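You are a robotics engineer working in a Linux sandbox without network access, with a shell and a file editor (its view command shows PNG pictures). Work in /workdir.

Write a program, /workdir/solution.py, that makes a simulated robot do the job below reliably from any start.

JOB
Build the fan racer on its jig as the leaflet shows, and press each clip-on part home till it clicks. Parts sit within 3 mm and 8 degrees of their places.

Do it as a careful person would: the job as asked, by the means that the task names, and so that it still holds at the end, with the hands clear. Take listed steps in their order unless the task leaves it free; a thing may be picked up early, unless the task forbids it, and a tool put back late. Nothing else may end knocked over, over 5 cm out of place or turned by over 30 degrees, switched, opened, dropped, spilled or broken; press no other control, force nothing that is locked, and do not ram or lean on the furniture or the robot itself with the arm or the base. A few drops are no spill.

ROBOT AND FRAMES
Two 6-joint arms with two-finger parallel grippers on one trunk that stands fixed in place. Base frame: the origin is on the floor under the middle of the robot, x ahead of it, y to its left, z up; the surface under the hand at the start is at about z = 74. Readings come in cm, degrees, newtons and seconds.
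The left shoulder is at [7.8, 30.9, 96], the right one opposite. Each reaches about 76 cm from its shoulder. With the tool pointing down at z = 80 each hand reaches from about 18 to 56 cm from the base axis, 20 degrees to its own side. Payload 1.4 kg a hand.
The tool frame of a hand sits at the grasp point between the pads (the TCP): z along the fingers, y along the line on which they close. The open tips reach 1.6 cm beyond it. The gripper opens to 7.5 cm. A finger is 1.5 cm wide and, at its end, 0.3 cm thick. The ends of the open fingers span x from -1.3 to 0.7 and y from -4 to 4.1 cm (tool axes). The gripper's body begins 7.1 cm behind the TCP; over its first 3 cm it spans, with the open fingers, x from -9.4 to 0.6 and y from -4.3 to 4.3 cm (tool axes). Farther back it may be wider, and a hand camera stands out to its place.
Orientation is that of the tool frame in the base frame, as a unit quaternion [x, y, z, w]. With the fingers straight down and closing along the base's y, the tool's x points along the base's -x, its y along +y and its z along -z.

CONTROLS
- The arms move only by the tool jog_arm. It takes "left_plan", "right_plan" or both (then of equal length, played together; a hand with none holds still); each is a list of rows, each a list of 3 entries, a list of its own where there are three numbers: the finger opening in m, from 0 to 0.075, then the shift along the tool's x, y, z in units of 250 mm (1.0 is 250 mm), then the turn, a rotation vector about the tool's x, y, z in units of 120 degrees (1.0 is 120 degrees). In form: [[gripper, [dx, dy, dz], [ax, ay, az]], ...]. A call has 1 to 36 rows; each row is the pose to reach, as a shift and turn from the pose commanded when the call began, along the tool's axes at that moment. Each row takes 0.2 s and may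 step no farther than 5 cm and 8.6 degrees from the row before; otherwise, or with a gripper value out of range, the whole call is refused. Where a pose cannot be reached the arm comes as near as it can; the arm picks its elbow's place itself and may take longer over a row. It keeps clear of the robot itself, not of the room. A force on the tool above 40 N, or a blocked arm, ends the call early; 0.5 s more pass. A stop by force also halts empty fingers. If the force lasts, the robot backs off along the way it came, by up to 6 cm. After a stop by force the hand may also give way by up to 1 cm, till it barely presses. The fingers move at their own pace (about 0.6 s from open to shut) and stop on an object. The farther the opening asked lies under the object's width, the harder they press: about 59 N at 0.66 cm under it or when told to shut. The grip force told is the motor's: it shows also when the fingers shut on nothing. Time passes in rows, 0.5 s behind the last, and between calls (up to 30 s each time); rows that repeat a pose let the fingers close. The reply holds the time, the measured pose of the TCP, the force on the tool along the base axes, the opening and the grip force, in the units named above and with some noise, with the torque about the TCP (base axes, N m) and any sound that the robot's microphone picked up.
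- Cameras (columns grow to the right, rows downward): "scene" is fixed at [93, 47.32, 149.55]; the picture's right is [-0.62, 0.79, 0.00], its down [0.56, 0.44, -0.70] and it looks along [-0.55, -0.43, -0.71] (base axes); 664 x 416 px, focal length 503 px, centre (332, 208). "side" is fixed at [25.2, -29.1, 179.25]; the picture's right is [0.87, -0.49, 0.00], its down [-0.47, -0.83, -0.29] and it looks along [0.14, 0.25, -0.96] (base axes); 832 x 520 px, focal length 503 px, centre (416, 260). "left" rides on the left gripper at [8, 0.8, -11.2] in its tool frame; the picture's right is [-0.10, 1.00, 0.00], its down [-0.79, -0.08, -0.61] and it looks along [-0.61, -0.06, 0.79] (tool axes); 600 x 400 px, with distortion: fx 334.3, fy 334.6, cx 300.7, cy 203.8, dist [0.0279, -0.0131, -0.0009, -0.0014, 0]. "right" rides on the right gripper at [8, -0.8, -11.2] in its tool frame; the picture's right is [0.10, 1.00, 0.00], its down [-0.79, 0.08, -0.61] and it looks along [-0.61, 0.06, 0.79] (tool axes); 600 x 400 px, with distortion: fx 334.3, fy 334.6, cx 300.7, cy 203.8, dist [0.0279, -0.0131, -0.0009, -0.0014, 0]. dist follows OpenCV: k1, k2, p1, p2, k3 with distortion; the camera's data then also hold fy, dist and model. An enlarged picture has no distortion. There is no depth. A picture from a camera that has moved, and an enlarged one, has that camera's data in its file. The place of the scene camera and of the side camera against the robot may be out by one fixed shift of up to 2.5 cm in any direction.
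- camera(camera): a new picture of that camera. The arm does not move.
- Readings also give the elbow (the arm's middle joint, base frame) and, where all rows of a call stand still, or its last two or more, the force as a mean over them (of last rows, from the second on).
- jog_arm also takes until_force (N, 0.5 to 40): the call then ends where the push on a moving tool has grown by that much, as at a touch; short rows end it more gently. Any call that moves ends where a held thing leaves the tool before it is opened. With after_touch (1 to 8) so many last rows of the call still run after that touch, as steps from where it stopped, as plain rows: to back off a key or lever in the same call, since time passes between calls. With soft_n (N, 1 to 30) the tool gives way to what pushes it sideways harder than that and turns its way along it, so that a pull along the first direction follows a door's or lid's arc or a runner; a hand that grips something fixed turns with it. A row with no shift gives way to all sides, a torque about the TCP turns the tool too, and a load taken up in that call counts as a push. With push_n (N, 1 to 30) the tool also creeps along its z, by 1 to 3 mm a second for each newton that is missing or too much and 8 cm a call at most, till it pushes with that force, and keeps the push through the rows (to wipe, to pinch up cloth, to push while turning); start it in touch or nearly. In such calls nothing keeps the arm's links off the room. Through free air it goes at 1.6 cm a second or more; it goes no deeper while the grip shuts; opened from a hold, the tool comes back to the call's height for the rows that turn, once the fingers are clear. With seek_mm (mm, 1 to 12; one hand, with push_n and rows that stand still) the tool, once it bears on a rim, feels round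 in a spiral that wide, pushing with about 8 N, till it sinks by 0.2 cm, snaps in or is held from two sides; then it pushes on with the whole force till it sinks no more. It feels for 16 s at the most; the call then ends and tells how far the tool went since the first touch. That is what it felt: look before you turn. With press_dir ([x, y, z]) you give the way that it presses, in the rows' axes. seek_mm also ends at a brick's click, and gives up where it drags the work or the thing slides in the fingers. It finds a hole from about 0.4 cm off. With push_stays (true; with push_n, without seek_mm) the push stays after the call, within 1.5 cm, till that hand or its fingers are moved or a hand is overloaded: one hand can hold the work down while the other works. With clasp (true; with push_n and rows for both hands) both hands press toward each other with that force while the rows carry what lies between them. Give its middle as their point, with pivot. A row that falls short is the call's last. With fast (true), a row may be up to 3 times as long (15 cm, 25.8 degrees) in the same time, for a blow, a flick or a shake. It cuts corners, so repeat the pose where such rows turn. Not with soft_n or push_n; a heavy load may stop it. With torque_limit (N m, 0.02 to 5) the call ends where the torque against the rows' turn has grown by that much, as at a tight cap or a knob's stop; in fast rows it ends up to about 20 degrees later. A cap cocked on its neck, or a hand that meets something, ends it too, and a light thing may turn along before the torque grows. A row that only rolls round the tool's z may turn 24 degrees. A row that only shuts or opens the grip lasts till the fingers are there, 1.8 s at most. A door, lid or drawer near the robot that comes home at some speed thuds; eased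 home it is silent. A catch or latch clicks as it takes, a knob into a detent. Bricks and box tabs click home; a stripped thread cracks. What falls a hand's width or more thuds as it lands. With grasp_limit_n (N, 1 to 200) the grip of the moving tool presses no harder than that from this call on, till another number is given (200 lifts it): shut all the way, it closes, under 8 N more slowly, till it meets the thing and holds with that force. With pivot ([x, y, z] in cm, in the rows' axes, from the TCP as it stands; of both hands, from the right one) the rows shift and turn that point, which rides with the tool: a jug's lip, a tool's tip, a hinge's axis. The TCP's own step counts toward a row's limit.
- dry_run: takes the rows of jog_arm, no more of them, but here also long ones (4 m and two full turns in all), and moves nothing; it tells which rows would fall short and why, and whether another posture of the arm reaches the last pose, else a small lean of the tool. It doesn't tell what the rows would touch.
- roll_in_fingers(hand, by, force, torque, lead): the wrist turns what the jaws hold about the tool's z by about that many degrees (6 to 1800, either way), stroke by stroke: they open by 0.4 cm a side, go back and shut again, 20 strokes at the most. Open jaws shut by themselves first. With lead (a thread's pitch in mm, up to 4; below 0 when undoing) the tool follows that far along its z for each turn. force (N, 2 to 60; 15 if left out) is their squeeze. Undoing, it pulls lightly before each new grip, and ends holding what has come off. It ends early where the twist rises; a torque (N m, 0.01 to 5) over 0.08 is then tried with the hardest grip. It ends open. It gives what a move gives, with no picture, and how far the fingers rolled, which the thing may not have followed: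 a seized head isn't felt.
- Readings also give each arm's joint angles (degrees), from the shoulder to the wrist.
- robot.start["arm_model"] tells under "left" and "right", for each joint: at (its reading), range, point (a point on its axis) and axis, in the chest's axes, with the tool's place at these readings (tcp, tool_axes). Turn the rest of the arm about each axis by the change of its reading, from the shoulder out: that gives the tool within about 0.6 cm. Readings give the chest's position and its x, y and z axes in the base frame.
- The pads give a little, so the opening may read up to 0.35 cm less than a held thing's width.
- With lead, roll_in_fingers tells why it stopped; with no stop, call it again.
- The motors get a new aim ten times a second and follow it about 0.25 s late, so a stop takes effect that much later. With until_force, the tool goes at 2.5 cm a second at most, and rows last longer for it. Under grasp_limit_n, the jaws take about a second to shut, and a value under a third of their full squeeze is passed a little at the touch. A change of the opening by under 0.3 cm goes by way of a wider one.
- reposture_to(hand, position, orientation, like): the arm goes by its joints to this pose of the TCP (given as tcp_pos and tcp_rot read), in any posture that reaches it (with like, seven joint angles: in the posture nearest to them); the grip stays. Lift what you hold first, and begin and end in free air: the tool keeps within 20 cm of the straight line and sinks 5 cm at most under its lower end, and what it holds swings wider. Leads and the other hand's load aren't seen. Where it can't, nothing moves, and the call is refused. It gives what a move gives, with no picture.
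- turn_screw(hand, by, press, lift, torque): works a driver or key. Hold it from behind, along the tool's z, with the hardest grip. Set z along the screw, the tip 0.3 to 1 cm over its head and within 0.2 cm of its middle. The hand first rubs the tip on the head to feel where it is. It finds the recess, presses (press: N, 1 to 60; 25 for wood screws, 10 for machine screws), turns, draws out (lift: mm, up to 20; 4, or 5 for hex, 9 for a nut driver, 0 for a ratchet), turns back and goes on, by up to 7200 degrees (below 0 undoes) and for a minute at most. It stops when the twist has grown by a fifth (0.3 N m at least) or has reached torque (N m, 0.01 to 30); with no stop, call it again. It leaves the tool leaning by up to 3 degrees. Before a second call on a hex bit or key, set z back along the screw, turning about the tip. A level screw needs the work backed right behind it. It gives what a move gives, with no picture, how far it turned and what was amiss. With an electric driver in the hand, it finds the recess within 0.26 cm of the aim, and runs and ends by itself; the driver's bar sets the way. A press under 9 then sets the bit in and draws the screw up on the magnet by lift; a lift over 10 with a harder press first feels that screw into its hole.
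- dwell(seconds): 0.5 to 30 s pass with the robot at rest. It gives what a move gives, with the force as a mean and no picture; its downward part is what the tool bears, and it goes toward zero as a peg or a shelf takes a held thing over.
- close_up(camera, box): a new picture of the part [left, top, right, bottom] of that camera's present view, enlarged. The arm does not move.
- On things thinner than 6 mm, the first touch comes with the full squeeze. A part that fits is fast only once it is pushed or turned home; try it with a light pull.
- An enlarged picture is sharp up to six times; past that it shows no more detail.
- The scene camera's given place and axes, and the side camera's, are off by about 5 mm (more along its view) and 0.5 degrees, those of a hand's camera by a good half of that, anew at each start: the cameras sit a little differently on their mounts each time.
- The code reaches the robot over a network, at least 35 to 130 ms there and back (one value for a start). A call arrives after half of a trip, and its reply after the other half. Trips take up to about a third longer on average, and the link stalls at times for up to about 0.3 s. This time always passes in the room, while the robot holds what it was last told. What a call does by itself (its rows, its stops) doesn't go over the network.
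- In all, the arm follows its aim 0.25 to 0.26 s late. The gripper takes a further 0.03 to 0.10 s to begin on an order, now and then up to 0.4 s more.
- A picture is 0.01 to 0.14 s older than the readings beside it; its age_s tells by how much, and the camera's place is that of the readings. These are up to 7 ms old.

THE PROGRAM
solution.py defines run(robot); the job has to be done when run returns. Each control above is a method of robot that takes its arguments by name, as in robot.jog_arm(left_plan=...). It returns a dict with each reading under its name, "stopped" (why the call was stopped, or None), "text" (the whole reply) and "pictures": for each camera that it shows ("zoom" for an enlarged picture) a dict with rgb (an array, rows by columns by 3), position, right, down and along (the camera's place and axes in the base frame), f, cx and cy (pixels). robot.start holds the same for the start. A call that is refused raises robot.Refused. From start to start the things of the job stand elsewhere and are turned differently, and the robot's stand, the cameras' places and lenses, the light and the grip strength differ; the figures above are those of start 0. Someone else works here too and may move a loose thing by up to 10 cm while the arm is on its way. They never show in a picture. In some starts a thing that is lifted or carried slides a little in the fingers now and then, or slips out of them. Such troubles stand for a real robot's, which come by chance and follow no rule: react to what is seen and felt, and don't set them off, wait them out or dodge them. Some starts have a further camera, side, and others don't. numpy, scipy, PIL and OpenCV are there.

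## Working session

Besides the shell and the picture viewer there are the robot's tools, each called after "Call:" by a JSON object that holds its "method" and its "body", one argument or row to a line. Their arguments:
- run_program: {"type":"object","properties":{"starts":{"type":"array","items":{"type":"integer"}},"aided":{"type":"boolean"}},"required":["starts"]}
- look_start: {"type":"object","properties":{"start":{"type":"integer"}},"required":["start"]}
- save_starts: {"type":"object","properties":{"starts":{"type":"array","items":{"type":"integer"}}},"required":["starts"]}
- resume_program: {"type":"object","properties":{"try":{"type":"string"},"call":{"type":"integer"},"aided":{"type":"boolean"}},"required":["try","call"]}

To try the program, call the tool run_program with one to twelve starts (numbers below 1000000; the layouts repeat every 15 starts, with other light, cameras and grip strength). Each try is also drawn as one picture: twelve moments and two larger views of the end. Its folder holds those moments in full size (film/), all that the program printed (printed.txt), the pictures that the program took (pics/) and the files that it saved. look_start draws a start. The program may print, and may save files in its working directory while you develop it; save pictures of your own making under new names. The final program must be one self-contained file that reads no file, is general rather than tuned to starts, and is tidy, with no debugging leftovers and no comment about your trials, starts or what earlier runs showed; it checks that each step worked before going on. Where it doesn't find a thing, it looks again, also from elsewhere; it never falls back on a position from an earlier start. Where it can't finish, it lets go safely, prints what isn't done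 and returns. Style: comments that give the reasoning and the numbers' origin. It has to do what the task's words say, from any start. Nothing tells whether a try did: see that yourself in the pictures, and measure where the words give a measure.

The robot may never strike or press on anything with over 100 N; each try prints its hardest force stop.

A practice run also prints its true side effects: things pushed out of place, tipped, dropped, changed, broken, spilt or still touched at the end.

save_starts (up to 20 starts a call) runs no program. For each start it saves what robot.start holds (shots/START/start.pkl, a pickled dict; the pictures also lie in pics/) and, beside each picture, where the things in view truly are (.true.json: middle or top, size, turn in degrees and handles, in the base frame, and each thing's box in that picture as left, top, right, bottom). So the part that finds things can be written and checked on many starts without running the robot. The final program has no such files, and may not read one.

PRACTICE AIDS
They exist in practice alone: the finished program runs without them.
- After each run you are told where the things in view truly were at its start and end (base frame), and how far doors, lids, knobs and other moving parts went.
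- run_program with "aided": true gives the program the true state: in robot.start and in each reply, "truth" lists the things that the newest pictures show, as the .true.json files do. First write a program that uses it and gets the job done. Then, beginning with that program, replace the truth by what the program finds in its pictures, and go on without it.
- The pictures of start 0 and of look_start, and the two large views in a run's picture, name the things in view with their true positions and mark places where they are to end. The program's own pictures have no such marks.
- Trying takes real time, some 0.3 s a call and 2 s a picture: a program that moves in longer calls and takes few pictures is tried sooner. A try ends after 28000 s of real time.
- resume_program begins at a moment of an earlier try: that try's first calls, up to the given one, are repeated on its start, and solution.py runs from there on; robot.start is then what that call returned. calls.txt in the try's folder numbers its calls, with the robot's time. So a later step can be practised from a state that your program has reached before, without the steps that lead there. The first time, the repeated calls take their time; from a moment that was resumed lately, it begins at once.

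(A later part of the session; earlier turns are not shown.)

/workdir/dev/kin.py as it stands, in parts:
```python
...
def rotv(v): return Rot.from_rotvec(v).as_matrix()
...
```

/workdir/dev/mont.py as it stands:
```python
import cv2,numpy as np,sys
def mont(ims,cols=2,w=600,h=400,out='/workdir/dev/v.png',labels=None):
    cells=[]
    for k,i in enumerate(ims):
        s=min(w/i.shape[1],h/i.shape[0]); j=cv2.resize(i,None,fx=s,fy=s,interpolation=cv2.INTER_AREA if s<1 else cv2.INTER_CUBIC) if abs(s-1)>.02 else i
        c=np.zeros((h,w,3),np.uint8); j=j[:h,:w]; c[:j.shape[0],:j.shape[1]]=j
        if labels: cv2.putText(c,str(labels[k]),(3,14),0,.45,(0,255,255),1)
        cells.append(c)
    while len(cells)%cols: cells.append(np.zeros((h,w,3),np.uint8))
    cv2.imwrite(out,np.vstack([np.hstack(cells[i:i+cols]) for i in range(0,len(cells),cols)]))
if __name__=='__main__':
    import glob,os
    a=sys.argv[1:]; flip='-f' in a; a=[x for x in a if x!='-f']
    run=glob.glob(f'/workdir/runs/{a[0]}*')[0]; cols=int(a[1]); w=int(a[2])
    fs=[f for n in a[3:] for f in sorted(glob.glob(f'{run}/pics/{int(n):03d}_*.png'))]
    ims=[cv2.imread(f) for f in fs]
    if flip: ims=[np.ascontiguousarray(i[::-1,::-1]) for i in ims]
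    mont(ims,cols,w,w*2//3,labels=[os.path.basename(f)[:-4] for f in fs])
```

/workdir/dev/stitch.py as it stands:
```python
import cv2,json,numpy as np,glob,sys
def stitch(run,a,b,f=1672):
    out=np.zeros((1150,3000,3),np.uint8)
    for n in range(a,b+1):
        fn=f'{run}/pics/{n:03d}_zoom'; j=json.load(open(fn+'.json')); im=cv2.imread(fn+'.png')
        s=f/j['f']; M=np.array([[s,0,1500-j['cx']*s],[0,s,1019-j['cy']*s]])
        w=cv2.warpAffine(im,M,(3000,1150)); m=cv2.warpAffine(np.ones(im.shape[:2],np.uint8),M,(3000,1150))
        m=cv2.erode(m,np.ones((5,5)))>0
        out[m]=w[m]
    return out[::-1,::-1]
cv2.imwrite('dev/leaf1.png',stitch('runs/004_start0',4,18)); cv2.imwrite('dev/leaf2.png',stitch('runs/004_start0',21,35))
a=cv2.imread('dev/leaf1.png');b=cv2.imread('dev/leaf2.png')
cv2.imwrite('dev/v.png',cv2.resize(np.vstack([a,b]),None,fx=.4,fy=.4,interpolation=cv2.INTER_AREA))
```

View /workdir/dev/v.png

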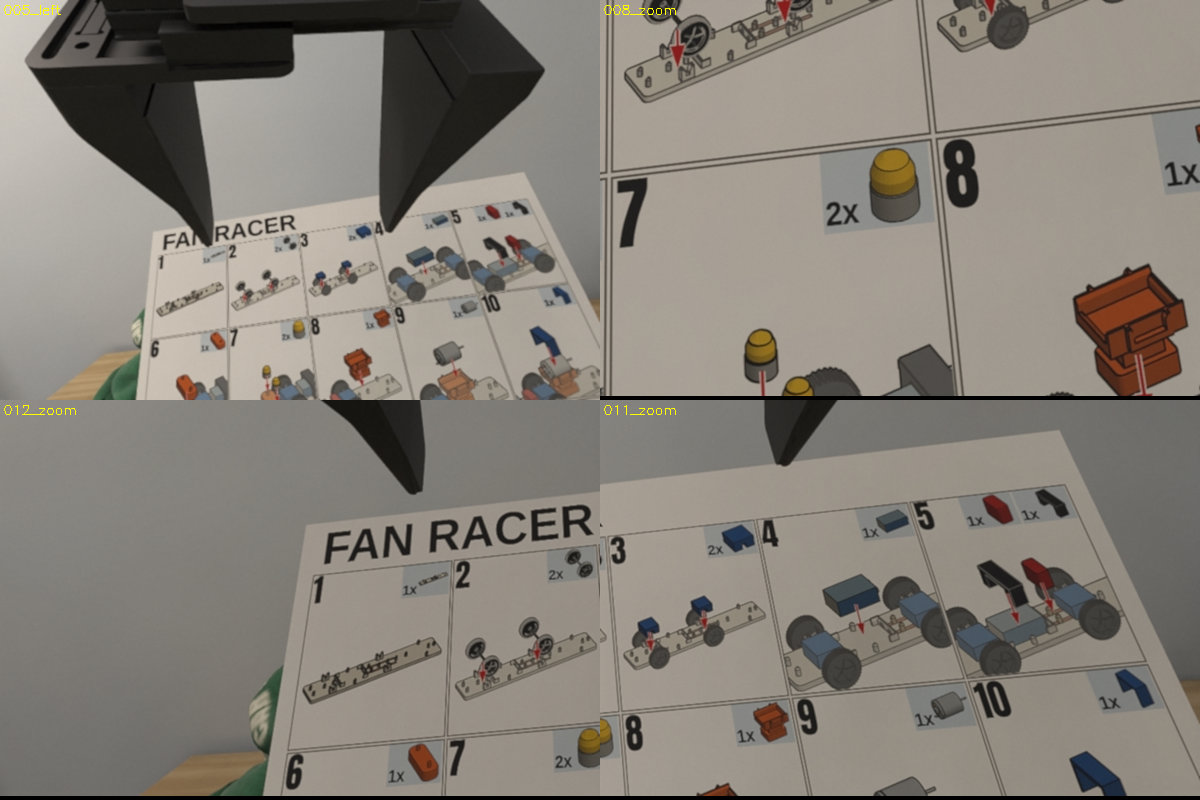

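```bash
cd /workdir; ls runs/004_start0/pics/*.png | xargs -n1 basename | tr '\n' ' '; cat runs/004_start0/calls.txt | head -8
```

```text
000_left.png 000_right.png 000_scene.png 000_side.png 003_left.png 004_zoom.png 006_zoom.png 007_zoom.png 008_zoom.png 009_zoom.png 010_zoom.png 011_zoom.png 012_zoom.png 013_zoom.png 014_zoom.png 015_zoom.png 016_zoom.png 017_zoom.png 018_zoom.png 019_zoom.png 021_left.png 022_zoom.png 023_zoom.png 024_zoom.png 025_zoom.png 026_zoom.png 027_zoom.png 028_zoom.png 029_zoom.png 030_zoom.png 031_zoom.png 032_zoom.png 033_zoom.png 034_zoom.png 035_zoom.png 037_zoom.png 1 2.4 s jog_arm
2 4.8 s jog_arm
3 5.0 s camera
4 5.1 s close_up
5 5.2 s close_up
6 5.3 s close_up
7 5.5 s close_up
8 5.6 s close_up
```

```bash
cd /workdir; python3 - <<'EOF'
s=open('dev/stitch.py').read()
s=s.replace("        fn=f'{run}/pics/{n:03d}_zoom'; j=","        fn=f'{run}/pics/{n:03d}_zoom'\n        if not glob.glob(fn+'.json'): continue\n        j=").replace("4,18","4,19").replace("21,35","22,37")
open('dev/stitch.py','w').write(s)
EOF
python3 dev/stitch.py
```

```text
(no output)
```

View /workdir/dev/v.png

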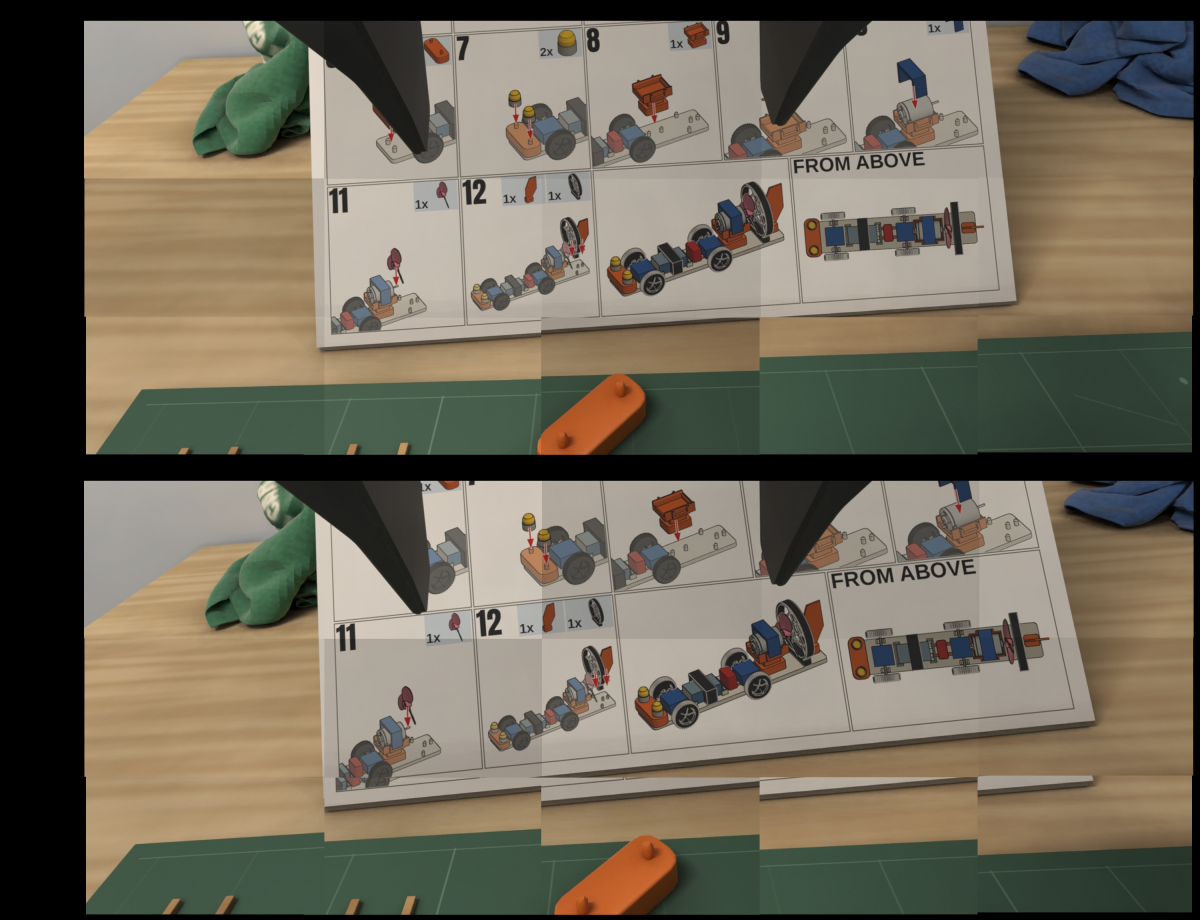

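```bash
cd /workdir; python3 -c "
import cv2,numpy as np
a=cv2.imread('dev/leaf1.png');b=cv2.imread('dev/leaf2.png')
x=b[250:760,1520:2720]; y=np.hstack([b[380:800,840:1560],a[20:440,2000:2480]]); z=np.hstack([a[20:440,1130:1800],np.zeros((420,530,3),np.uint8)])
z[:,670:670+400]=b[20:440,1900:2300]
cv2.imwrite('dev/v.png',cv2.resize(np.vstack([x,y,z]),None,fx=1.2,fy=1.2,interpolation=cv2.INTER_CUBIC))"
```

```text
(no output)
```

View /workdir/dev/v.png

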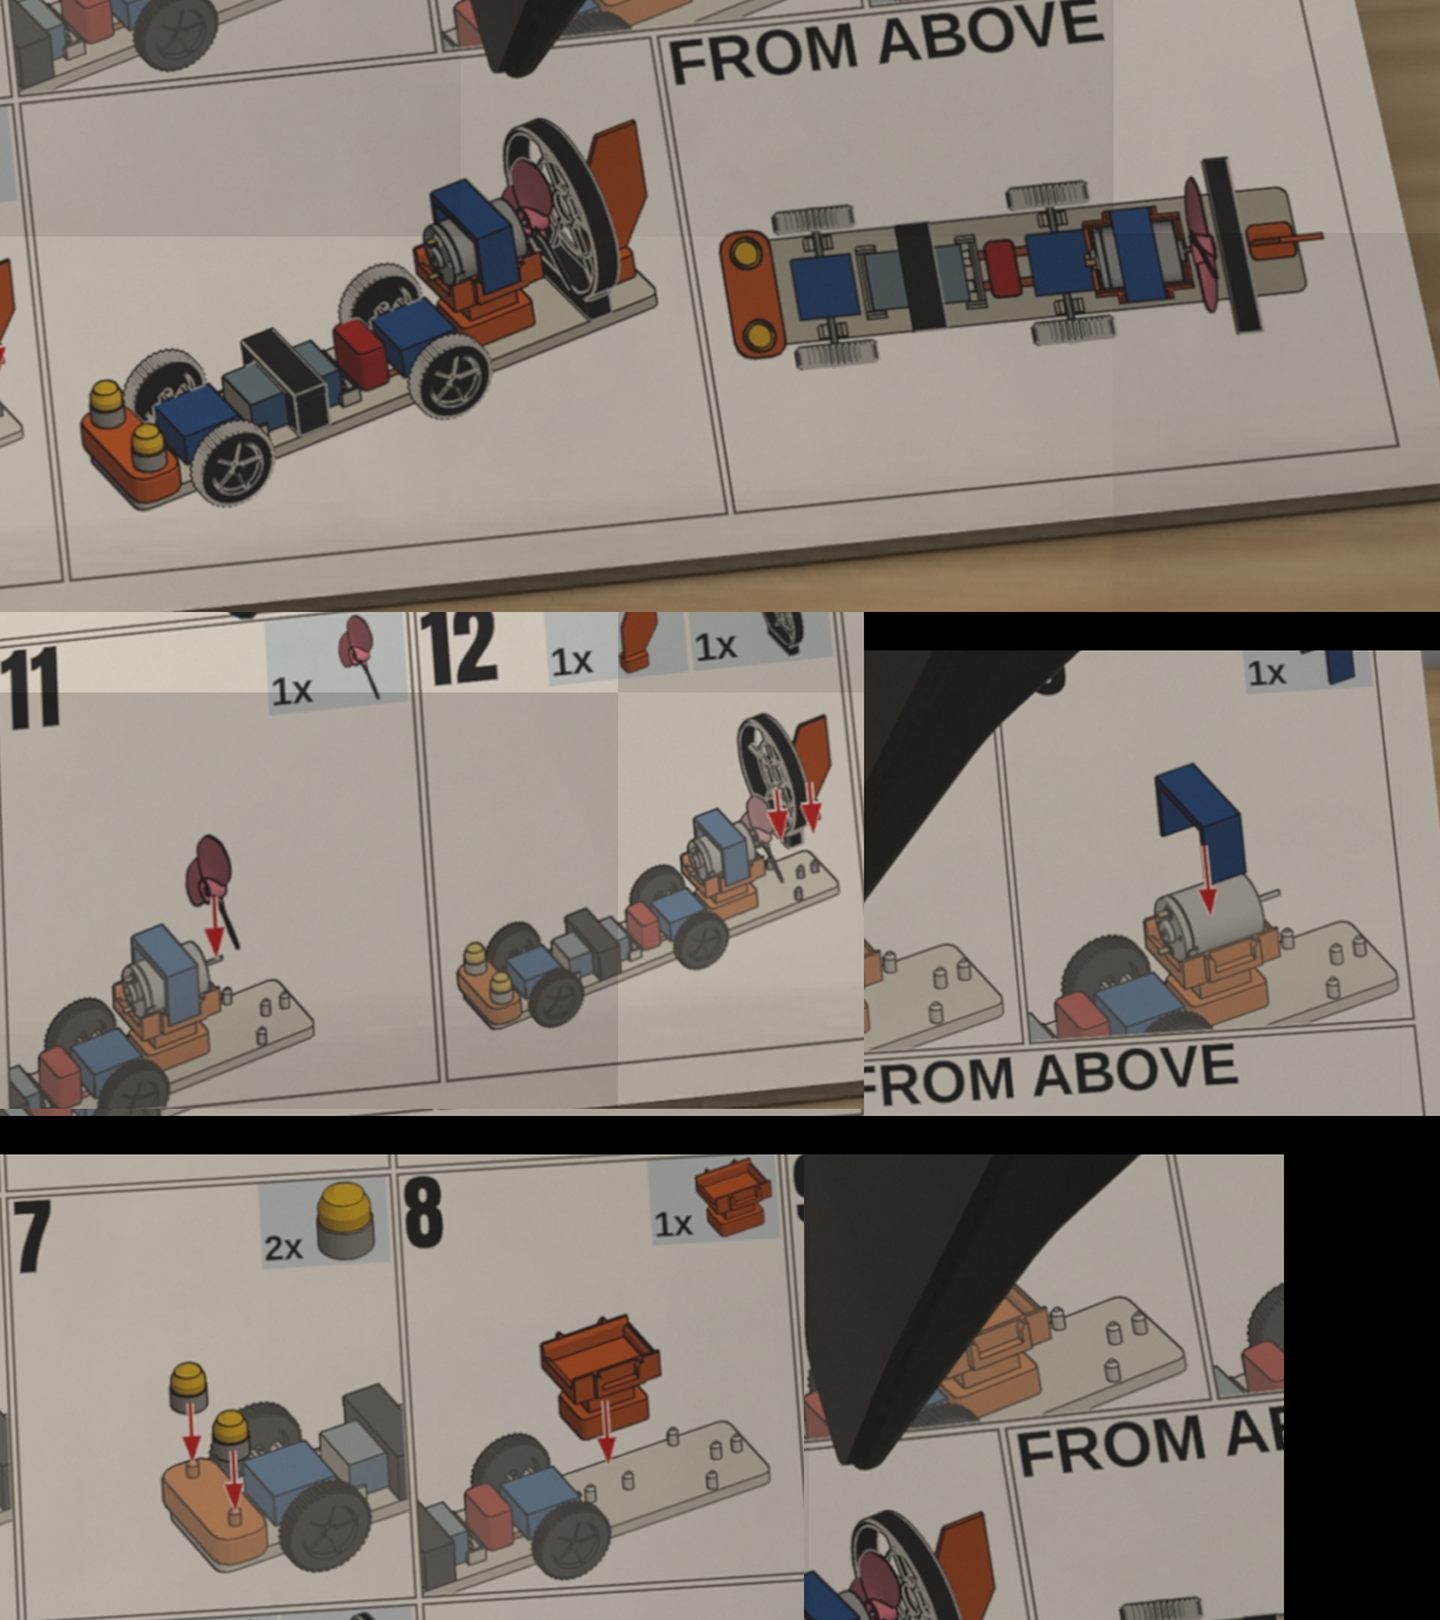

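```bash
cd /workdir
cat > dev/camerr.py <<'EOF'
import sys; sys.path.insert(0,'dev')
from kin import *
import pickle,json
from scipy.optimize import least_squares
for s in range(15):
    d=pickle.load(open(f'shots/{s}/start.pkl','rb')); out=f'{s}: '
    for c in ('left','right','scene','side'):
        p=d['pictures'][c]; th=json.load(open(f'shots/{s}/pics/000_{c}.true.json'))['things']
        H,W=p['rgb'].shape[:2]
        th=[t for t in th if t['box'][0]>2 and t['box'][1]>2 and t['box'][2]<W-2 and t['box'][3]<H-2]
        if len(th)<3: out+=f'{c} -- | '; continue
        P=np.array([t['centre'] for t in th]); U=np.array([[(t['box'][0]+t['box'][2])/2,(t['box'][1]+t['box'][3])/2] for t in th])
        R=np.array([p['right'],p['down'],p['along']]).T
        def res(x):
            X=(P-p['position'])@(rotv(x)@R)
            return (X[:,:2]/X[:,2:]*p['f']+[p['cx'],p['cy']]-U).ravel()
        r=least_squares(res,np.zeros(3),loss='soft_l1')
        out+=f'{c} {np.round(np.degrees(r.x),1)} {np.median(abs(r.fun)):.1f} | '
    print(out)
EOF
python3 dev/camerr.py
```

```text
Traceback (most recent call last):
  File "/workdir/dev/camerr.py", line 10, in <module>
    th=[t for t in th if t['box'][0]>2 and t['box'][1]>2 and t['box'][2]<W-2 and t['box'][3]<H-2]
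                         ~^^^^^^^
KeyError: 'box'
```

```bash
cd /workdir; sed -i "s/th=\[t for t in th if t\['box'\]/th=[t for t in th if 'box' in t and t['box']/" dev/camerr.py; python3 dev/camerr.py; cat shots/1/pics/000_left.true.json | head -c 1500
```

```text
0: left [ 0.2  1.7 -1.5] 0.7 | right [-2.1  2.2 -0.3] 1.5 | scene [-0.7 -0.2  0.1] 0.5 | side [ 0.1 -0.4 -0.2] 0.3 | 
1: left [ 4.4  1.  -0.5] 0.6 | right [-0.8 -0.6 -1.3] 0.5 | scene [-0.5  0.5  0.9] 1.0 | side [-0.6 -0.1 -0. ] 0.6 | 
2: left [-0.9  0.5  2.7] 1.2 | right [ 0.  -1.4 -1.2] 0.7 | scene [-0.3  0.1 -0.3] 0.6 | side [ 0.5  0.1 -0.1] 0.4 | 
3: left [-1.3  0.2 -1.3] 0.8 | right [-0.3 -0.8  2.1] 0.5 | scene [-0.6  0.7  0. ] 0.9 | side [-0.6  0.2  0. ] 0.9 | 
4: left [ 1.7 -1.6 -0. ] 0.8 | right [ 1.1 -0.1 -0.7] 1.0 | scene [0.5 0.9 0.2] 0.4 | side [ 0.2  1.  -0.1] 1.6 | 
5: left [-1.8 -0.1  1.8] 0.8 | right [-1.7 -1.4  3.1] 4.3 | scene [-1.  -1.2 -0.1] 0.5 | side [ 0.3 -0.7  0.1] 0.4 | 
6: left [ 0.2 -0.7 -0.5] 0.9 | right [ 0.4 -0.8 -0. ] 1.2 | scene [-0.3  0.   0.4] 0.8 | side [-0.2  0.6 -0.4] 1.3 | 
7: left [ 0.8 -0.7  1.5] 0.8 | right [ 1.1 -0.1 -4. ] 1.9 | scene [-0.2 -0.4 -0.3] 0.8 | side [-0.3 -0.7 -0.2] 0.4 | 
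8: left [-2.  -1.2  3.7] 1.1 | right [-1.6 -0.6  1.8] 1.1 | scene [ 0.5 -1.   0.5] 0.6 | side [ 0.6 -0.7 -0.1] 0.7 | 
9: left [0.5 0.7 6.3] 1.3 | right [-1.8 -0.5  4.9] 1.2 | scene [ 1.4  0.4 -0.2] 0.6 | side [0.4 0.  0.1] 1.2 | 
10: left [-0.1 -1.2  1.1] 3.2 | right [-2.9 -0.9  2. ] 1.3 | scene [ 0.5 -0.4  0. ] 0.6 | side [ 0.4 -0.6  0.1] 0.3 | 
11: left [-1.2 -0.3  2.7] 0.7 | right [-1.6 -2.1  0.1] 1.4 | scene [-0.2  0.1  0.3] 0.3 | side [-0.6  0.5 -0.3] 0.6 | 
12: left [ 2.3  2.3 -1.3] 3.0 | right [ 0.4 -1.3  2.1] 1.9 | scene [ 0.8  0.2 -0.4] 0.8 | side [0.4 0.2 0. ] 0.6 | 
13: left [ 1.4 -0.1 -0.2] 0.9 | right [-3.7  4.5  3.8] 2.8 | scene [-0.6  1.1  0.6] 0.4 | side [-0.3  0.  -0.1] 0.4 | 
14: left [-0.6  2.4  2.1] 2.1 | right [-0.3  1.  -1.6] 2.2 | scene [-0.4  0.3  0.4] 0.5 | side [-0.2  0.1 -0.2] 1.0 | 
{"time_s": 0.0, "things": [{"name": "racer wheel set", "centre": [37.9, 36.6, 75.9], "size": [3.8, 7.2, 3.8], "yaw": 161.0, "tilt": 55, "foot_top_z": [73.3, 78.5], "box": [511, 99, 591, 143]}, {"name": "racer wheel set", "centre": [34.7, 22.1, 77.1], "size": [3.8, 7.2, 3.8], "yaw": 153.0, "tilt": 0, "foot_top_z": [75.2, 79.0], "box": [396, 88, 472, 142]}, {"name": "racer battery", "centre": [32.4, -26.0, 76.0], "size": [4.8, 2.6, 1.7], "yaw": 73.0, "tilt": 0, "foot_top_z": [75.2, 76.9], "box": [-12, 128, 35, 161]}, {"name": "racer motor", "centre": [55.5, -35.8, 76.6], "size": [2.7, 2.7, 5.7], "yaw": -180.0, "tilt": 90, "foot_top_z": [75.2, 77.9], "box": [18, 280, 60, 301]}, {"name": "axle keeper", "centre": [57.1, 3.3, 75.9], "size": [2.8, 2.8, 1.5], "yaw": -67.0, "tilt": 0, "foot_top_z": [75.2, 76.7], "box": [280, 254, 304, 277]}, {"name": "axle keeper", "centre": [28.4, 13.3, 75.5], "size": [2.8, 2.8, 1.5], "yaw": -147.0, "tilt": 26, "foot_top_z": [74.0, 77.0],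 "box": [332, 42, 370, 83]}, {"name": "bumper", "centre": [42.7, 1.5, 76.2], "size": [2.4, 5.8, 2.0], "yaw": 173.0, "tilt": 0, "foot_top_z": [75.2, 77.2], "box": [242, 180, 287, 201]}, {"name": "marker lamp", "centre": [59.3, 26.4, 76.1], "size": [1.5, 1.4, 1.8], "yaw": 23.0, "tilt": 0, "foot_top_z": [75.2, 77.0]}, {"name": "marker lamp", "centre": [32.7, -9.3, 76.1], "size": [1.5, 1.4, 1.8], "yaw": -40.0, "tilt": 0, "foot_top_z": [75.2, 77.0], "box": [147, 121, 164, 137]}, {"name": "battery strap", "centre": [34.8, 
```

```bash
cd /workdir; cat > dev/fitkin.py <<'EOF'
import sys; sys.path.insert(0,'dev')
from kin import *
import pickle
rows=[]
for s in range(15):
    d=pickle.load(open(f'shots/{s}/start.pkl','rb'))
    for side in ('left','right'):
        m=d['arm_model'][side]; P=np.array(m['point']); A=np.array(m['axis']); tcp=np.array(m['tcp']); Rt=np.array(m['tool_axes'])
        # wrist centre: closest point of axis 5 and 6
        M=np.array([A[5],-A[6]]).T; t=np.linalg.lstsq(M,P[6]-P[5],rcond=None)[0]; W=P[5]+t[0]*A[5]
        e=P[4]-P[3]; ang=np.degrees(np.arctan2(np.hypot(*e[:2]),e[2]))
        rows.append([np.hypot(*(P[1]-P[0])[:2]),np.linalg.norm(P[3]-P[1]),np.linalg.norm(e),m['at'][1]+m['at'][3]-ang,np.linalg.norm(W-P[4]),*(Rt@(tcp-W)),*(Rt.T@(tcp-W))])
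rows=np.array(rows); print(rows.mean(0).round(3),rows.std(0).round(3))
EOF
python3 dev/fitkin.py
```

```text
[ 2.0000e+00  2.6399e+01  2.5224e+01  1.3762e+01  7.4000e+00  4.4000e+00
 -1.0000e-03  1.6629e+01  4.3610e+00 -1.0000e-03  1.6638e+01] [0.003 0.003 0.004 0.009 0.003 0.003 0.004 0.004 0.232 0.004 0.059]
```

```bash
cd /workdir; cat > dev/kin0.py <<'EOF'
import numpy as np, cv2
from scipy.spatial.transform import Rotation as Rot
def rotv(v): return cv2.Rodrigues(np.asarray(v,float))[0]
def pose(R,p):
    T=np.eye(4); T[:3,:3]=R; T[:3,3]=p; return T
def inv(T): return pose(T[:3,:3].T,-T[:3,:3].T@T[:3,3])
def unit(v): v=np.asarray(v,float); return v/np.linalg.norm(v)
BASE={'left':np.array([6.,30.,96.]),'right':np.array([6.,-30.,96.])}
L1,L2,EL=26.4,25.224,13.762
EZ=np.array([0,0,1.])
def fk(side,q):
    a,q2,q4,q5,s,ro=np.radians(q)
    er=np.array([np.cos(a),np.sin(a),0]); n=np.array([-np.sin(a),np.cos(a),0])
    d=lambda t: np.sin(t)*er+np.cos(t)*EZ
    u=d(q2+q4+q5)
    W=BASE[side]+2*er+L1*d(q2)+L2*d(q2+q4-np.radians(EL))+7.4*u
    z=np.cos(s)*u+np.sin(s)*n; x0=np.cross(n,u); x=np.cos(ro)*x0+np.sin(ro)*np.cross(z,x0)
    return pose(np.array([x,np.cross(z,x),z]).T,W+16.63*z+4.4*x)
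def ik(side,T):
    R=T[:3,:3]; x=R[:,0]; z=R[:,2]
    W=T[:3,3]-16.63*z-4.4*x-BASE[side]
    a=np.arctan2(W[1],W[0]); er=np.array([np.cos(a),np.sin(a),0]); n=np.array([-np.sin(a),np.cos(a),0])
    zr,zn,zz=z@er,z@n,z[2]
    h=np.hypot(zr,zz); ur,uz=zr/h,zz/h
    r=np.hypot(W[0],W[1])-2-7.4*ur; zc=W[2]-7.4*uz
    d=np.hypot(r,zc)
    c=(d*d-L1*L1-L2*L2)/(2*L1*L2)
    bend=np.arccos(np.clip(c,-1,1))
    q2=np.degrees(np.arctan2(r,zc)-np.arctan2(L2*np.sin(bend),L1+L2*np.cos(bend))); q4=np.degrees(bend)+EL
    q5=np.degrees(np.arctan2(ur,uz))%360-q2-q4
    u=ur*er+uz*EZ; x0=np.cross(n,u); y0=np.cross(z,x0)
    return np.array([np.degrees(a),q2,q4,q5,np.degrees(np.arcsin(zn)),np.degrees(np.arctan2(x@y0,x@x0))])
LO=np.array([-100,-30,32,-82,-75,-112]); HI=np.array([100,110,165,84,75,112])
def okq(q): return bool(np.all(q>=LO) and np.all(q<=HI))
EOF
cat > dev/base.py <<'EOF'
import time,pickle,json
R0=np.diag([-1.,1.,-1.])
def toolR(head,tilt,roll=0):
    return rotv([0,0,np.radians(head)])@rotv([0,-np.radians(tilt),0])@R0@rotv([0,0,np.radians(roll)])
def meas(r,side): return pose(Rot.from_quat(r[side+'_tcp_rot']).as_matrix(),r[side+'_tcp_pos'])
def camT(p): return pose(np.array([p['right'],p['down'],p['along']]).T,p['position'])
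LOG=[]
class Arm:
    def __init__(s,robot,side):
        s.robot=robot; s.side=side; s.cmd=meas(robot.start,side); s.g=0.075; s.last=robot.start
        s.eye=inv(s.cmd)@camT(robot.start['pictures'][side])
    def row(s,T):
        D=inv(s.cmd)@T
        return [s.g,list(D[:3,3]/25),list(np.degrees(Rot.from_matrix(D[:3,:3]).as_rotvec())/120)]
    def line(s,T,step=3.0,ang=7.0,n=None,A=None):
        A=s.cmd if A is None else A
        D=inv(A)@T; rv=Rot.from_matrix(D[:3,:3]).as_rotvec()
        n=n or max(1,int(np.ceil(max(np.linalg.norm(D[:3,3])/step,np.degrees(np.linalg.norm(rv))/ang))))
        return [A@pose(rotv(rv*k/n),D[:3,3]*k/n) for k in range(1,n+1)]
    def play(s,Ts,g=None,hold=0,quiet=False,**kw):
        if g is not None: s.g=g
        Ts=list(Ts)+[Ts[-1]]*hold
        for i in range(0,len(Ts),36):
            r=s.robot.jog_arm(**{s.side+'_plan':[s.row(T) for T in Ts[i:i+36]]},**kw)
            s.cmd=Ts[i:i+36][-1].copy()
        s.last=r; T=s.cmd
        M=meas(r,s.side); E=Rot.from_matrix(M[:3,:3]@T[:3,:3].T).as_rotvec()
        if not quiet: print(s.side,'go',np.round(T[:3,3],2),'err',np.round(M[:3,3]-T[:3,3],2),np.round(np.degrees(E),2),'F',r[s.side+'_wrist_force'],'w',r[s.side+'_width'],r['stopped'],'t',r['time'])
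        return r
    def go(s,T,g=None,hold=0,step=3.0,ang=7.0,n=None,**kw): return s.play(s.line(T,step,ang,n),g,hold,**kw)
    def swing(s,T,lift=90,hold=2,**kw):
        """joint-space path, kept above lift"""
        qa,qb=ik(s.side,s.cmd),ik(s.side,T); za,zb=s.cmd[2,3],T[2,3]
        way=[]
        for t in np.linspace(0,1,9):
            X=fk(s.side,qa+(qb-qa)*t)
            if 0<t<1:
                for dz in np.arange(0,max(0,lift-X[2,3]),.5)[::-1]:
                    Y=X.copy(); Y[2,3]+=dz
                    if okq(ik(s.side,Y)): X=Y; break
            way.append(X)
        Ts=[]
        for A,B in zip(way[:-1],way[1:]): Ts+=s.line(B,4.5,8,A=A)
        return s.play(Ts,hold=hold,**kw)
    def viewpose(s,P,az,el,D=19,pix=(300,110),zmin=82):
        """camera looks at P along azimuth az, el below the horizon"""
        want=np.array([np.cos(np.radians(el))*np.cos(np.radians(az)),np.cos(np.radians(el))*np.sin(np.radians(az)),-np.sin(np.radians(el))])
        ray=s.eye[:3,:3]@unit([(pix[0]-300.7)/334.3,(pix[1]-203.8)/334.3,1]); best=None
        for head in range(-180,180,20):
          for tilt in range(0,61,10):
            for roll in range(-180,180,15):
                R=toolR(head,tilt,roll); v=R@ray
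                cost=np.degrees(np.arccos(np.clip(v@want,-1,1)))+.05*tilt
                if best and cost>best[0]: continue
                p=np.asarray(P)-D*v-R@s.eye[:3,3]
                if min(p[2]+2*R[2,2]-4.3*abs(R[2,1]),p[2]-9.4*R[2,0]-7*R[2,2]-4.3*abs(R[2,1]),(P-D*v)[2]-4)<zmin: continue
                T=pose(R,p)
                if okq(ik(s.side,T)): best=(cost,T)
        return best
    def shoot(s,tag,boxes,dw=1.0):
        r=s.robot.dwell(seconds=dw)
        p=s.robot.camera(camera=s.side)['pictures'][s.side]; out=[p]
        for b in boxes: out.append(s.robot.close_up(camera=s.side,box=list(b))['pictures']['zoom'])
        save(tag,s.side,out,r)
def save(tag,cam,pics,r=None):
    n=len(LOG); LOG.append(tag)
    for k,p in enumerate(pics): cv2.imwrite(f'd{n:03d}_{k}.png',p['rgb'][...,::-1])
    pickle.dump(dict(tag=tag,cam=cam,pics=[{k:v for k,v in p.items() if k!='rgb'} for p in pics],r={k:v for k,v in (r or {}).items() if k!='pictures'}),open(f'd{n:03d}.pkl','wb'))
def proj(p,P):
    X=(np.asarray(P)-p['position'])@camT(p)[:3,:3]; return X[:2]/X[2]*p['f']+[p['cx'],p['cy']]
EOF
cat > dev/e1.py <<'EOF'
def run(robot):
    A={s:Arm(robot,s) for s in ('left','right')}
    th=robot.start['truth']
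    home={'left':pose(toolR(30,0),[22,48,98]),'right':pose(toolR(-30,0),[22,-48,98])}
    for s in A: A[s].swing(home[s])
    ch=[(54.5,9,76.5),(55,2,76.5),(55.5,-5,76.5),(56,-10,76.5)]
    for cam in ('scene','side'):
        p=robot.camera(camera=cam)['pictures'][cam]; H,W=p['rgb'].shape[:2]; save('full',cam,[p])
        for name,P in [('chassis',c) for c in ch[::3]+ch[1:2]]+[(t['name'],t['centre']) for t in th if t['centre'][1]<-20]:
            u,v=proj(p,P); box=[u-W/12,v-H/12,u+W/12,v+H/12]
            save(name,cam,[robot.close_up(camera=cam,box=box)['pictures']['zoom']])
    for s in A:
        a=A[s]; sg=1 if s=='left' else -1
        jobs=[('chassis',c,az,el,21) for c in ch for az,el in ((-20*sg,65),(-80*sg,45),(-10*sg,25))]
        jobs=[j for j in jobs if j[1][1]*sg>-6]
        for t in th:
            if (t['centre'][1]>0)==(s=='left'):
                P=np.array(t['centre']); rad=np.degrees(np.arctan2(P[1]-30*sg,P[0]-6))
                jobs+=[(t['name'],P,rad+d,el,D) for d,el,D in ((0,75,23),(50,35,21),(-50,35,21))]
        for name,P,az,el,D in jobs:
            P=np.array(P,float); b=a.viewpose(P,az,el,D,zmin=85 if np.hypot(P[0]-50,P[1]+22)<20 else 80)
            if b is None: print('no view',name); continue
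            print(name,round(b[0]))
            a.swing(b[1],quiet=True); a.shoot(name,[(195,40,405,180)])
        a.swing(home[s])
EOF
cat dev/kin0.py dev/base.py dev/e1.py > solution.py
```

```text
(no output)
```

Call:
{"method": "run_program", "body": {
  "starts": [0],
  "aided": true
}}

```text
start 0: the program ran to its end; ended at 287 s after 204 calls; force stops 0; side effects: none; picture: runs/005_start0/film.png
truly, at the start (base frame, cm): racer wheel set middle [35.4, 36.5, 76.6], turned 177.0 degrees; racer wheel set middle [43.2, 37.4, 76.6], turned 122.0 degrees; racer battery middle [46.4, 15.6, 76.0], turned -143.0 degrees; racer motor middle [60.5, -30.8, 76.6], turned -180.0 degrees; axle keeper middle [39.1, 5.2, 75.9], turned -171.0 degrees; axle keeper middle [36.0, 27.9, 75.9], turned 4.0 degrees; bumper middle [63.0, 11.9, 76.2], turned 43.0 degrees; marker lamp middle [47.9, 0.7, 76.1], turned 125.0 degrees; marker lamp middle [46.2, 20.2, 76.1], turned -173.0 degrees; battery strap middle [35.7, 17.7, 76.3], turned -119.0 degrees; power jumper middle [49.7, 4.2, 76.2], turned -106.0 degrees; motor pylon middle [69.1, -25.8, 76.0], turned 158.0 degrees; motor clamp middle [49.6, -37.7, 76.1], turned 34.0 degrees; pink propeller middle [51.2, -30.0, 76.7], turned -90.0 degrees; fan guard middle [50.0, -22.0, 79.4], turned -90.0 degrees; tail fin middle [40.3, -45.3, 74.5], turned 179.0 degrees
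truly, at the end (base frame, cm): racer wheel set middle [35.4, 36.5, 76.6], turned 177.0 degrees; racer wheel set middle [43.2, 37.4, 76.6], turned 122.0 degrees; racer battery middle [46.4, 15.6, 76.0], turned -143.0 degrees; racer motor middle [60.5, -30.8, 76.6], turned -180.0 degrees; axle keeper middle [39.1, 5.2, 75.9], turned -171.0 degrees; axle keeper middle [36.0, 27.9, 75.9], turned 4.0 degrees; bumper middle [63.0, 11.9, 76.2], turned 43.0 degrees; marker lamp middle [47.9, 0.7, 76.1], turned 125.0 degrees; marker lamp middle [46.2, 20.2, 76.1], turned -173.0 degrees; battery strap middle [35.7, 17.7, 76.3], turned -119.0 degrees; power jumper middle [49.7, 4.2, 76.2], turned -106.0 degrees; motor pylon middle [69.1, -25.8, 76.0], turned 158.0 degrees; motor clamp middle [49.6, -37.7, 76.1], turned 34.0 degrees; pink propeller middle [51.2, -30.0, 76.7], turned -90.0 degrees; fan guard middle [50.0, -22.0, 79.4], turned -90.0 degrees; tail fin middle [40.3, -45.3, 74.5], turned 179.0 degrees
left go [22. 48. 98.] err [-0.02  0.11 -0.08] [-0.35  0.86 -0.93] F [0.7, 0.7, 1.1] w 7.49 None t 2.6
right go [ 22. -48.  98.] err [ 0.17 -0.2   0.14] [-0.16  0.28 -0.02] F [1.9, -0.8, 1.3] w 7.49 None t 5.2
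chassis 4
chassis 5
chassis 6
chassis 5
chassis 5
chassis 6
no view chassis
no view chassis
no view chassis
racer wheel set 3
racer wheel set 5
racer wheel set 5
racer wheel set 3
racer wheel set 6
racer wheel set 6
racer battery 1
racer battery 5
racer battery 5
axle keeper 1
axle keeper 6
axle keeper 6
axle keeper 2
axle keeper 5
axle keeper 5
bumper 4
bumper 6
bumper 6
marker lamp 4
marker lamp 5
marker lamp 5
marker lamp 2
marker lamp 5
marker lamp 5
battery strap 2
battery strap 6
battery strap 6
power jumper 4
power jumper 5
power jumper 5
left go [22. 48. 98.] err [ 0.41  0.14 -0.08] [ 0.15 -0.55 -0.57] F [1.3, 1.5, 0.3] w 7.49 None t 227.7
chassis 6
chassis 5
chassis 6
no view chassis
no view chassis
no view chassis
no view chassis
no view chassis
no view chassis
no view racer motor
no view racer motor
no view racer motor
no view motor pylon
no view motor pylon
no view motor pylon
no view motor clamp
no view motor clamp
no view motor clamp
no view pink propeller
no view pink propeller
no view pink propeller
fan guard 3
fan guard 14
fan guard 14
tail fin 0
tail fin 5
tail fin 5
right go [ 22. -48.  98.] err [-0.02  0.27 -0.64] [ 0.35  0.86 -0.16] F [-0.2, 1.1, -0.3] w 7.49 None t 287.1
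```

```bash
cd /workdir; ls runs/005_start0 | head -20; cat > dev/dv.py <<'EOF'
import sys,glob,pickle,cv2,numpy as np
sys.path.insert(0,'/workdir/dev')
from mont import mont
def load(run):
    d=glob.glob(f'/workdir/runs/{run}*')[0]; out=[]
    for f in sorted(glob.glob(d+'/**/d[0-9][0-9][0-9].pkl',recursive=True)):
        x=pickle.load(open(f,'rb'))
        for k,p in enumerate(x['pics']): p['rgb']=cv2.imread(f[:-4]+f'_{k}.png')[...,::-1].copy()
        out.append(x)
    return out
if __name__=='__main__':
    D=load(sys.argv[1])
    if len(sys.argv)==2: print([(i,x['tag'][-8:],x['cam'][:2]) for i,x in enumerate(D)])
    else:
        cols,w=int(sys.argv[2]),int(sys.argv[3]); ims=[];lab=[]
        for a in sys.argv[4:]:
            i,k=(a.split('.')+['-1'])[:2]; x=D[int(i)]; im=x['pics'][int(k)]['rgb'][...,::-1]
            if x['cam'] in('left','right'): im=im[::-1,::-1]
            ims.append(np.ascontiguousarray(im)); lab.append(a)
        mont(ims,cols,w,w*2//3,labels=lab)
EOF
python3 dev/dv.py 005
```

```text
calls.txt
d000.pkl
d000_0.png
d001.pkl
d001_0.png
d002.pkl
d002_0.png
d003.pkl
d003_0.png
d004.pkl
d004_0.png
d005.pkl
d005_0.png
d006.pkl
d006_0.png
d007.pkl
d007_0.png
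d008.pkl
d008_0.png
d009.pkl
[(0, 'full', 'sc'), (1, 'chassis', 'sc'), (2, 'chassis', 'sc'), (3, 'chassis', 'sc'), (4, 'er motor', 'sc'), (5, 'or pylon', 'sc'), (6, 'or clamp', 'sc'), (7, 'ropeller', 'sc'), (8, 'an guard', 'sc'), (9, 'tail fin', 'sc'), (10, 'full', 'si'), (11, 'chassis', 'si'), (12, 'chassis', 'si'), (13, 'chassis', 'si'), (14, 'er motor', 'si'), (15, 'or pylon', 'si'), (16, 'or clamp', 'si'), (17, 'ropeller', 'si'), (18, 'an guard', 'si'), (19, 'tail fin', 'si'), (20, 'chassis', 'le'), (21, 'chassis', 'le'), (22, 'chassis', 'le'), (23, 'chassis', 'le'), (24, 'chassis', 'le'), (25, 'chassis', 'le'), (26, 'heel set', 'le'), (27, 'heel set', 'le'), (28, 'heel set', 'le'), (29, 'heel set', 'le'), (30, 'heel set', 'le'), (31, 'heel set', 'le'), (32, ' battery', 'le'), (33, ' battery', 'le'), (34, ' battery', 'le'), (35, 'e keeper', 'le'), (36, 'e keeper', 'le'), (37, 'e keeper', 'le'), (38, 'e keeper', 'le'), (39, 'e keeper', 'le'), (40, 'e keeper', 'le'), (41, 'bumper', 'le'), (42, 'bumper', 'le'), (43, 'bumper', 'le'), (44, 'ker lamp', 'le'), (45, 'ker lamp', 'le'), (46, 'ker lamp', 'le'), (47, 'ker lamp', 'le'), (48, 'ker lamp', 'le'), (49, 'ker lamp', 'le'), (50, 'ry strap', 'le'), (51, 'ry strap', 'le'), (52, 'ry strap', 'le'), (53, 'r jumper', 'le'), (54, 'r jumper', 'le'), (55, 'r jumper', 'le'), (56, 'chassis', 'ri'), (57, 'chassis', 'ri'), (58, 'chassis', 'ri'), (59, 'an guard', 'ri'), (60, 'an guard', 'ri'), (61, 'an guard', 'ri'), (62, 'tail fin', 'ri'), (63, 'tail fin', 'ri'), (64, 'tail fin', 'ri')]
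```

```bash
cd /workdir; python3 dev/dv.py 005 2 780 11 13 12 3 20 21; cp dev/v.png dev/v1.png;  python3 dev/dv.py 005 3 600 22 25 58 26 27 28 32 33 34 35 36 37
```

```text
(no output)
```

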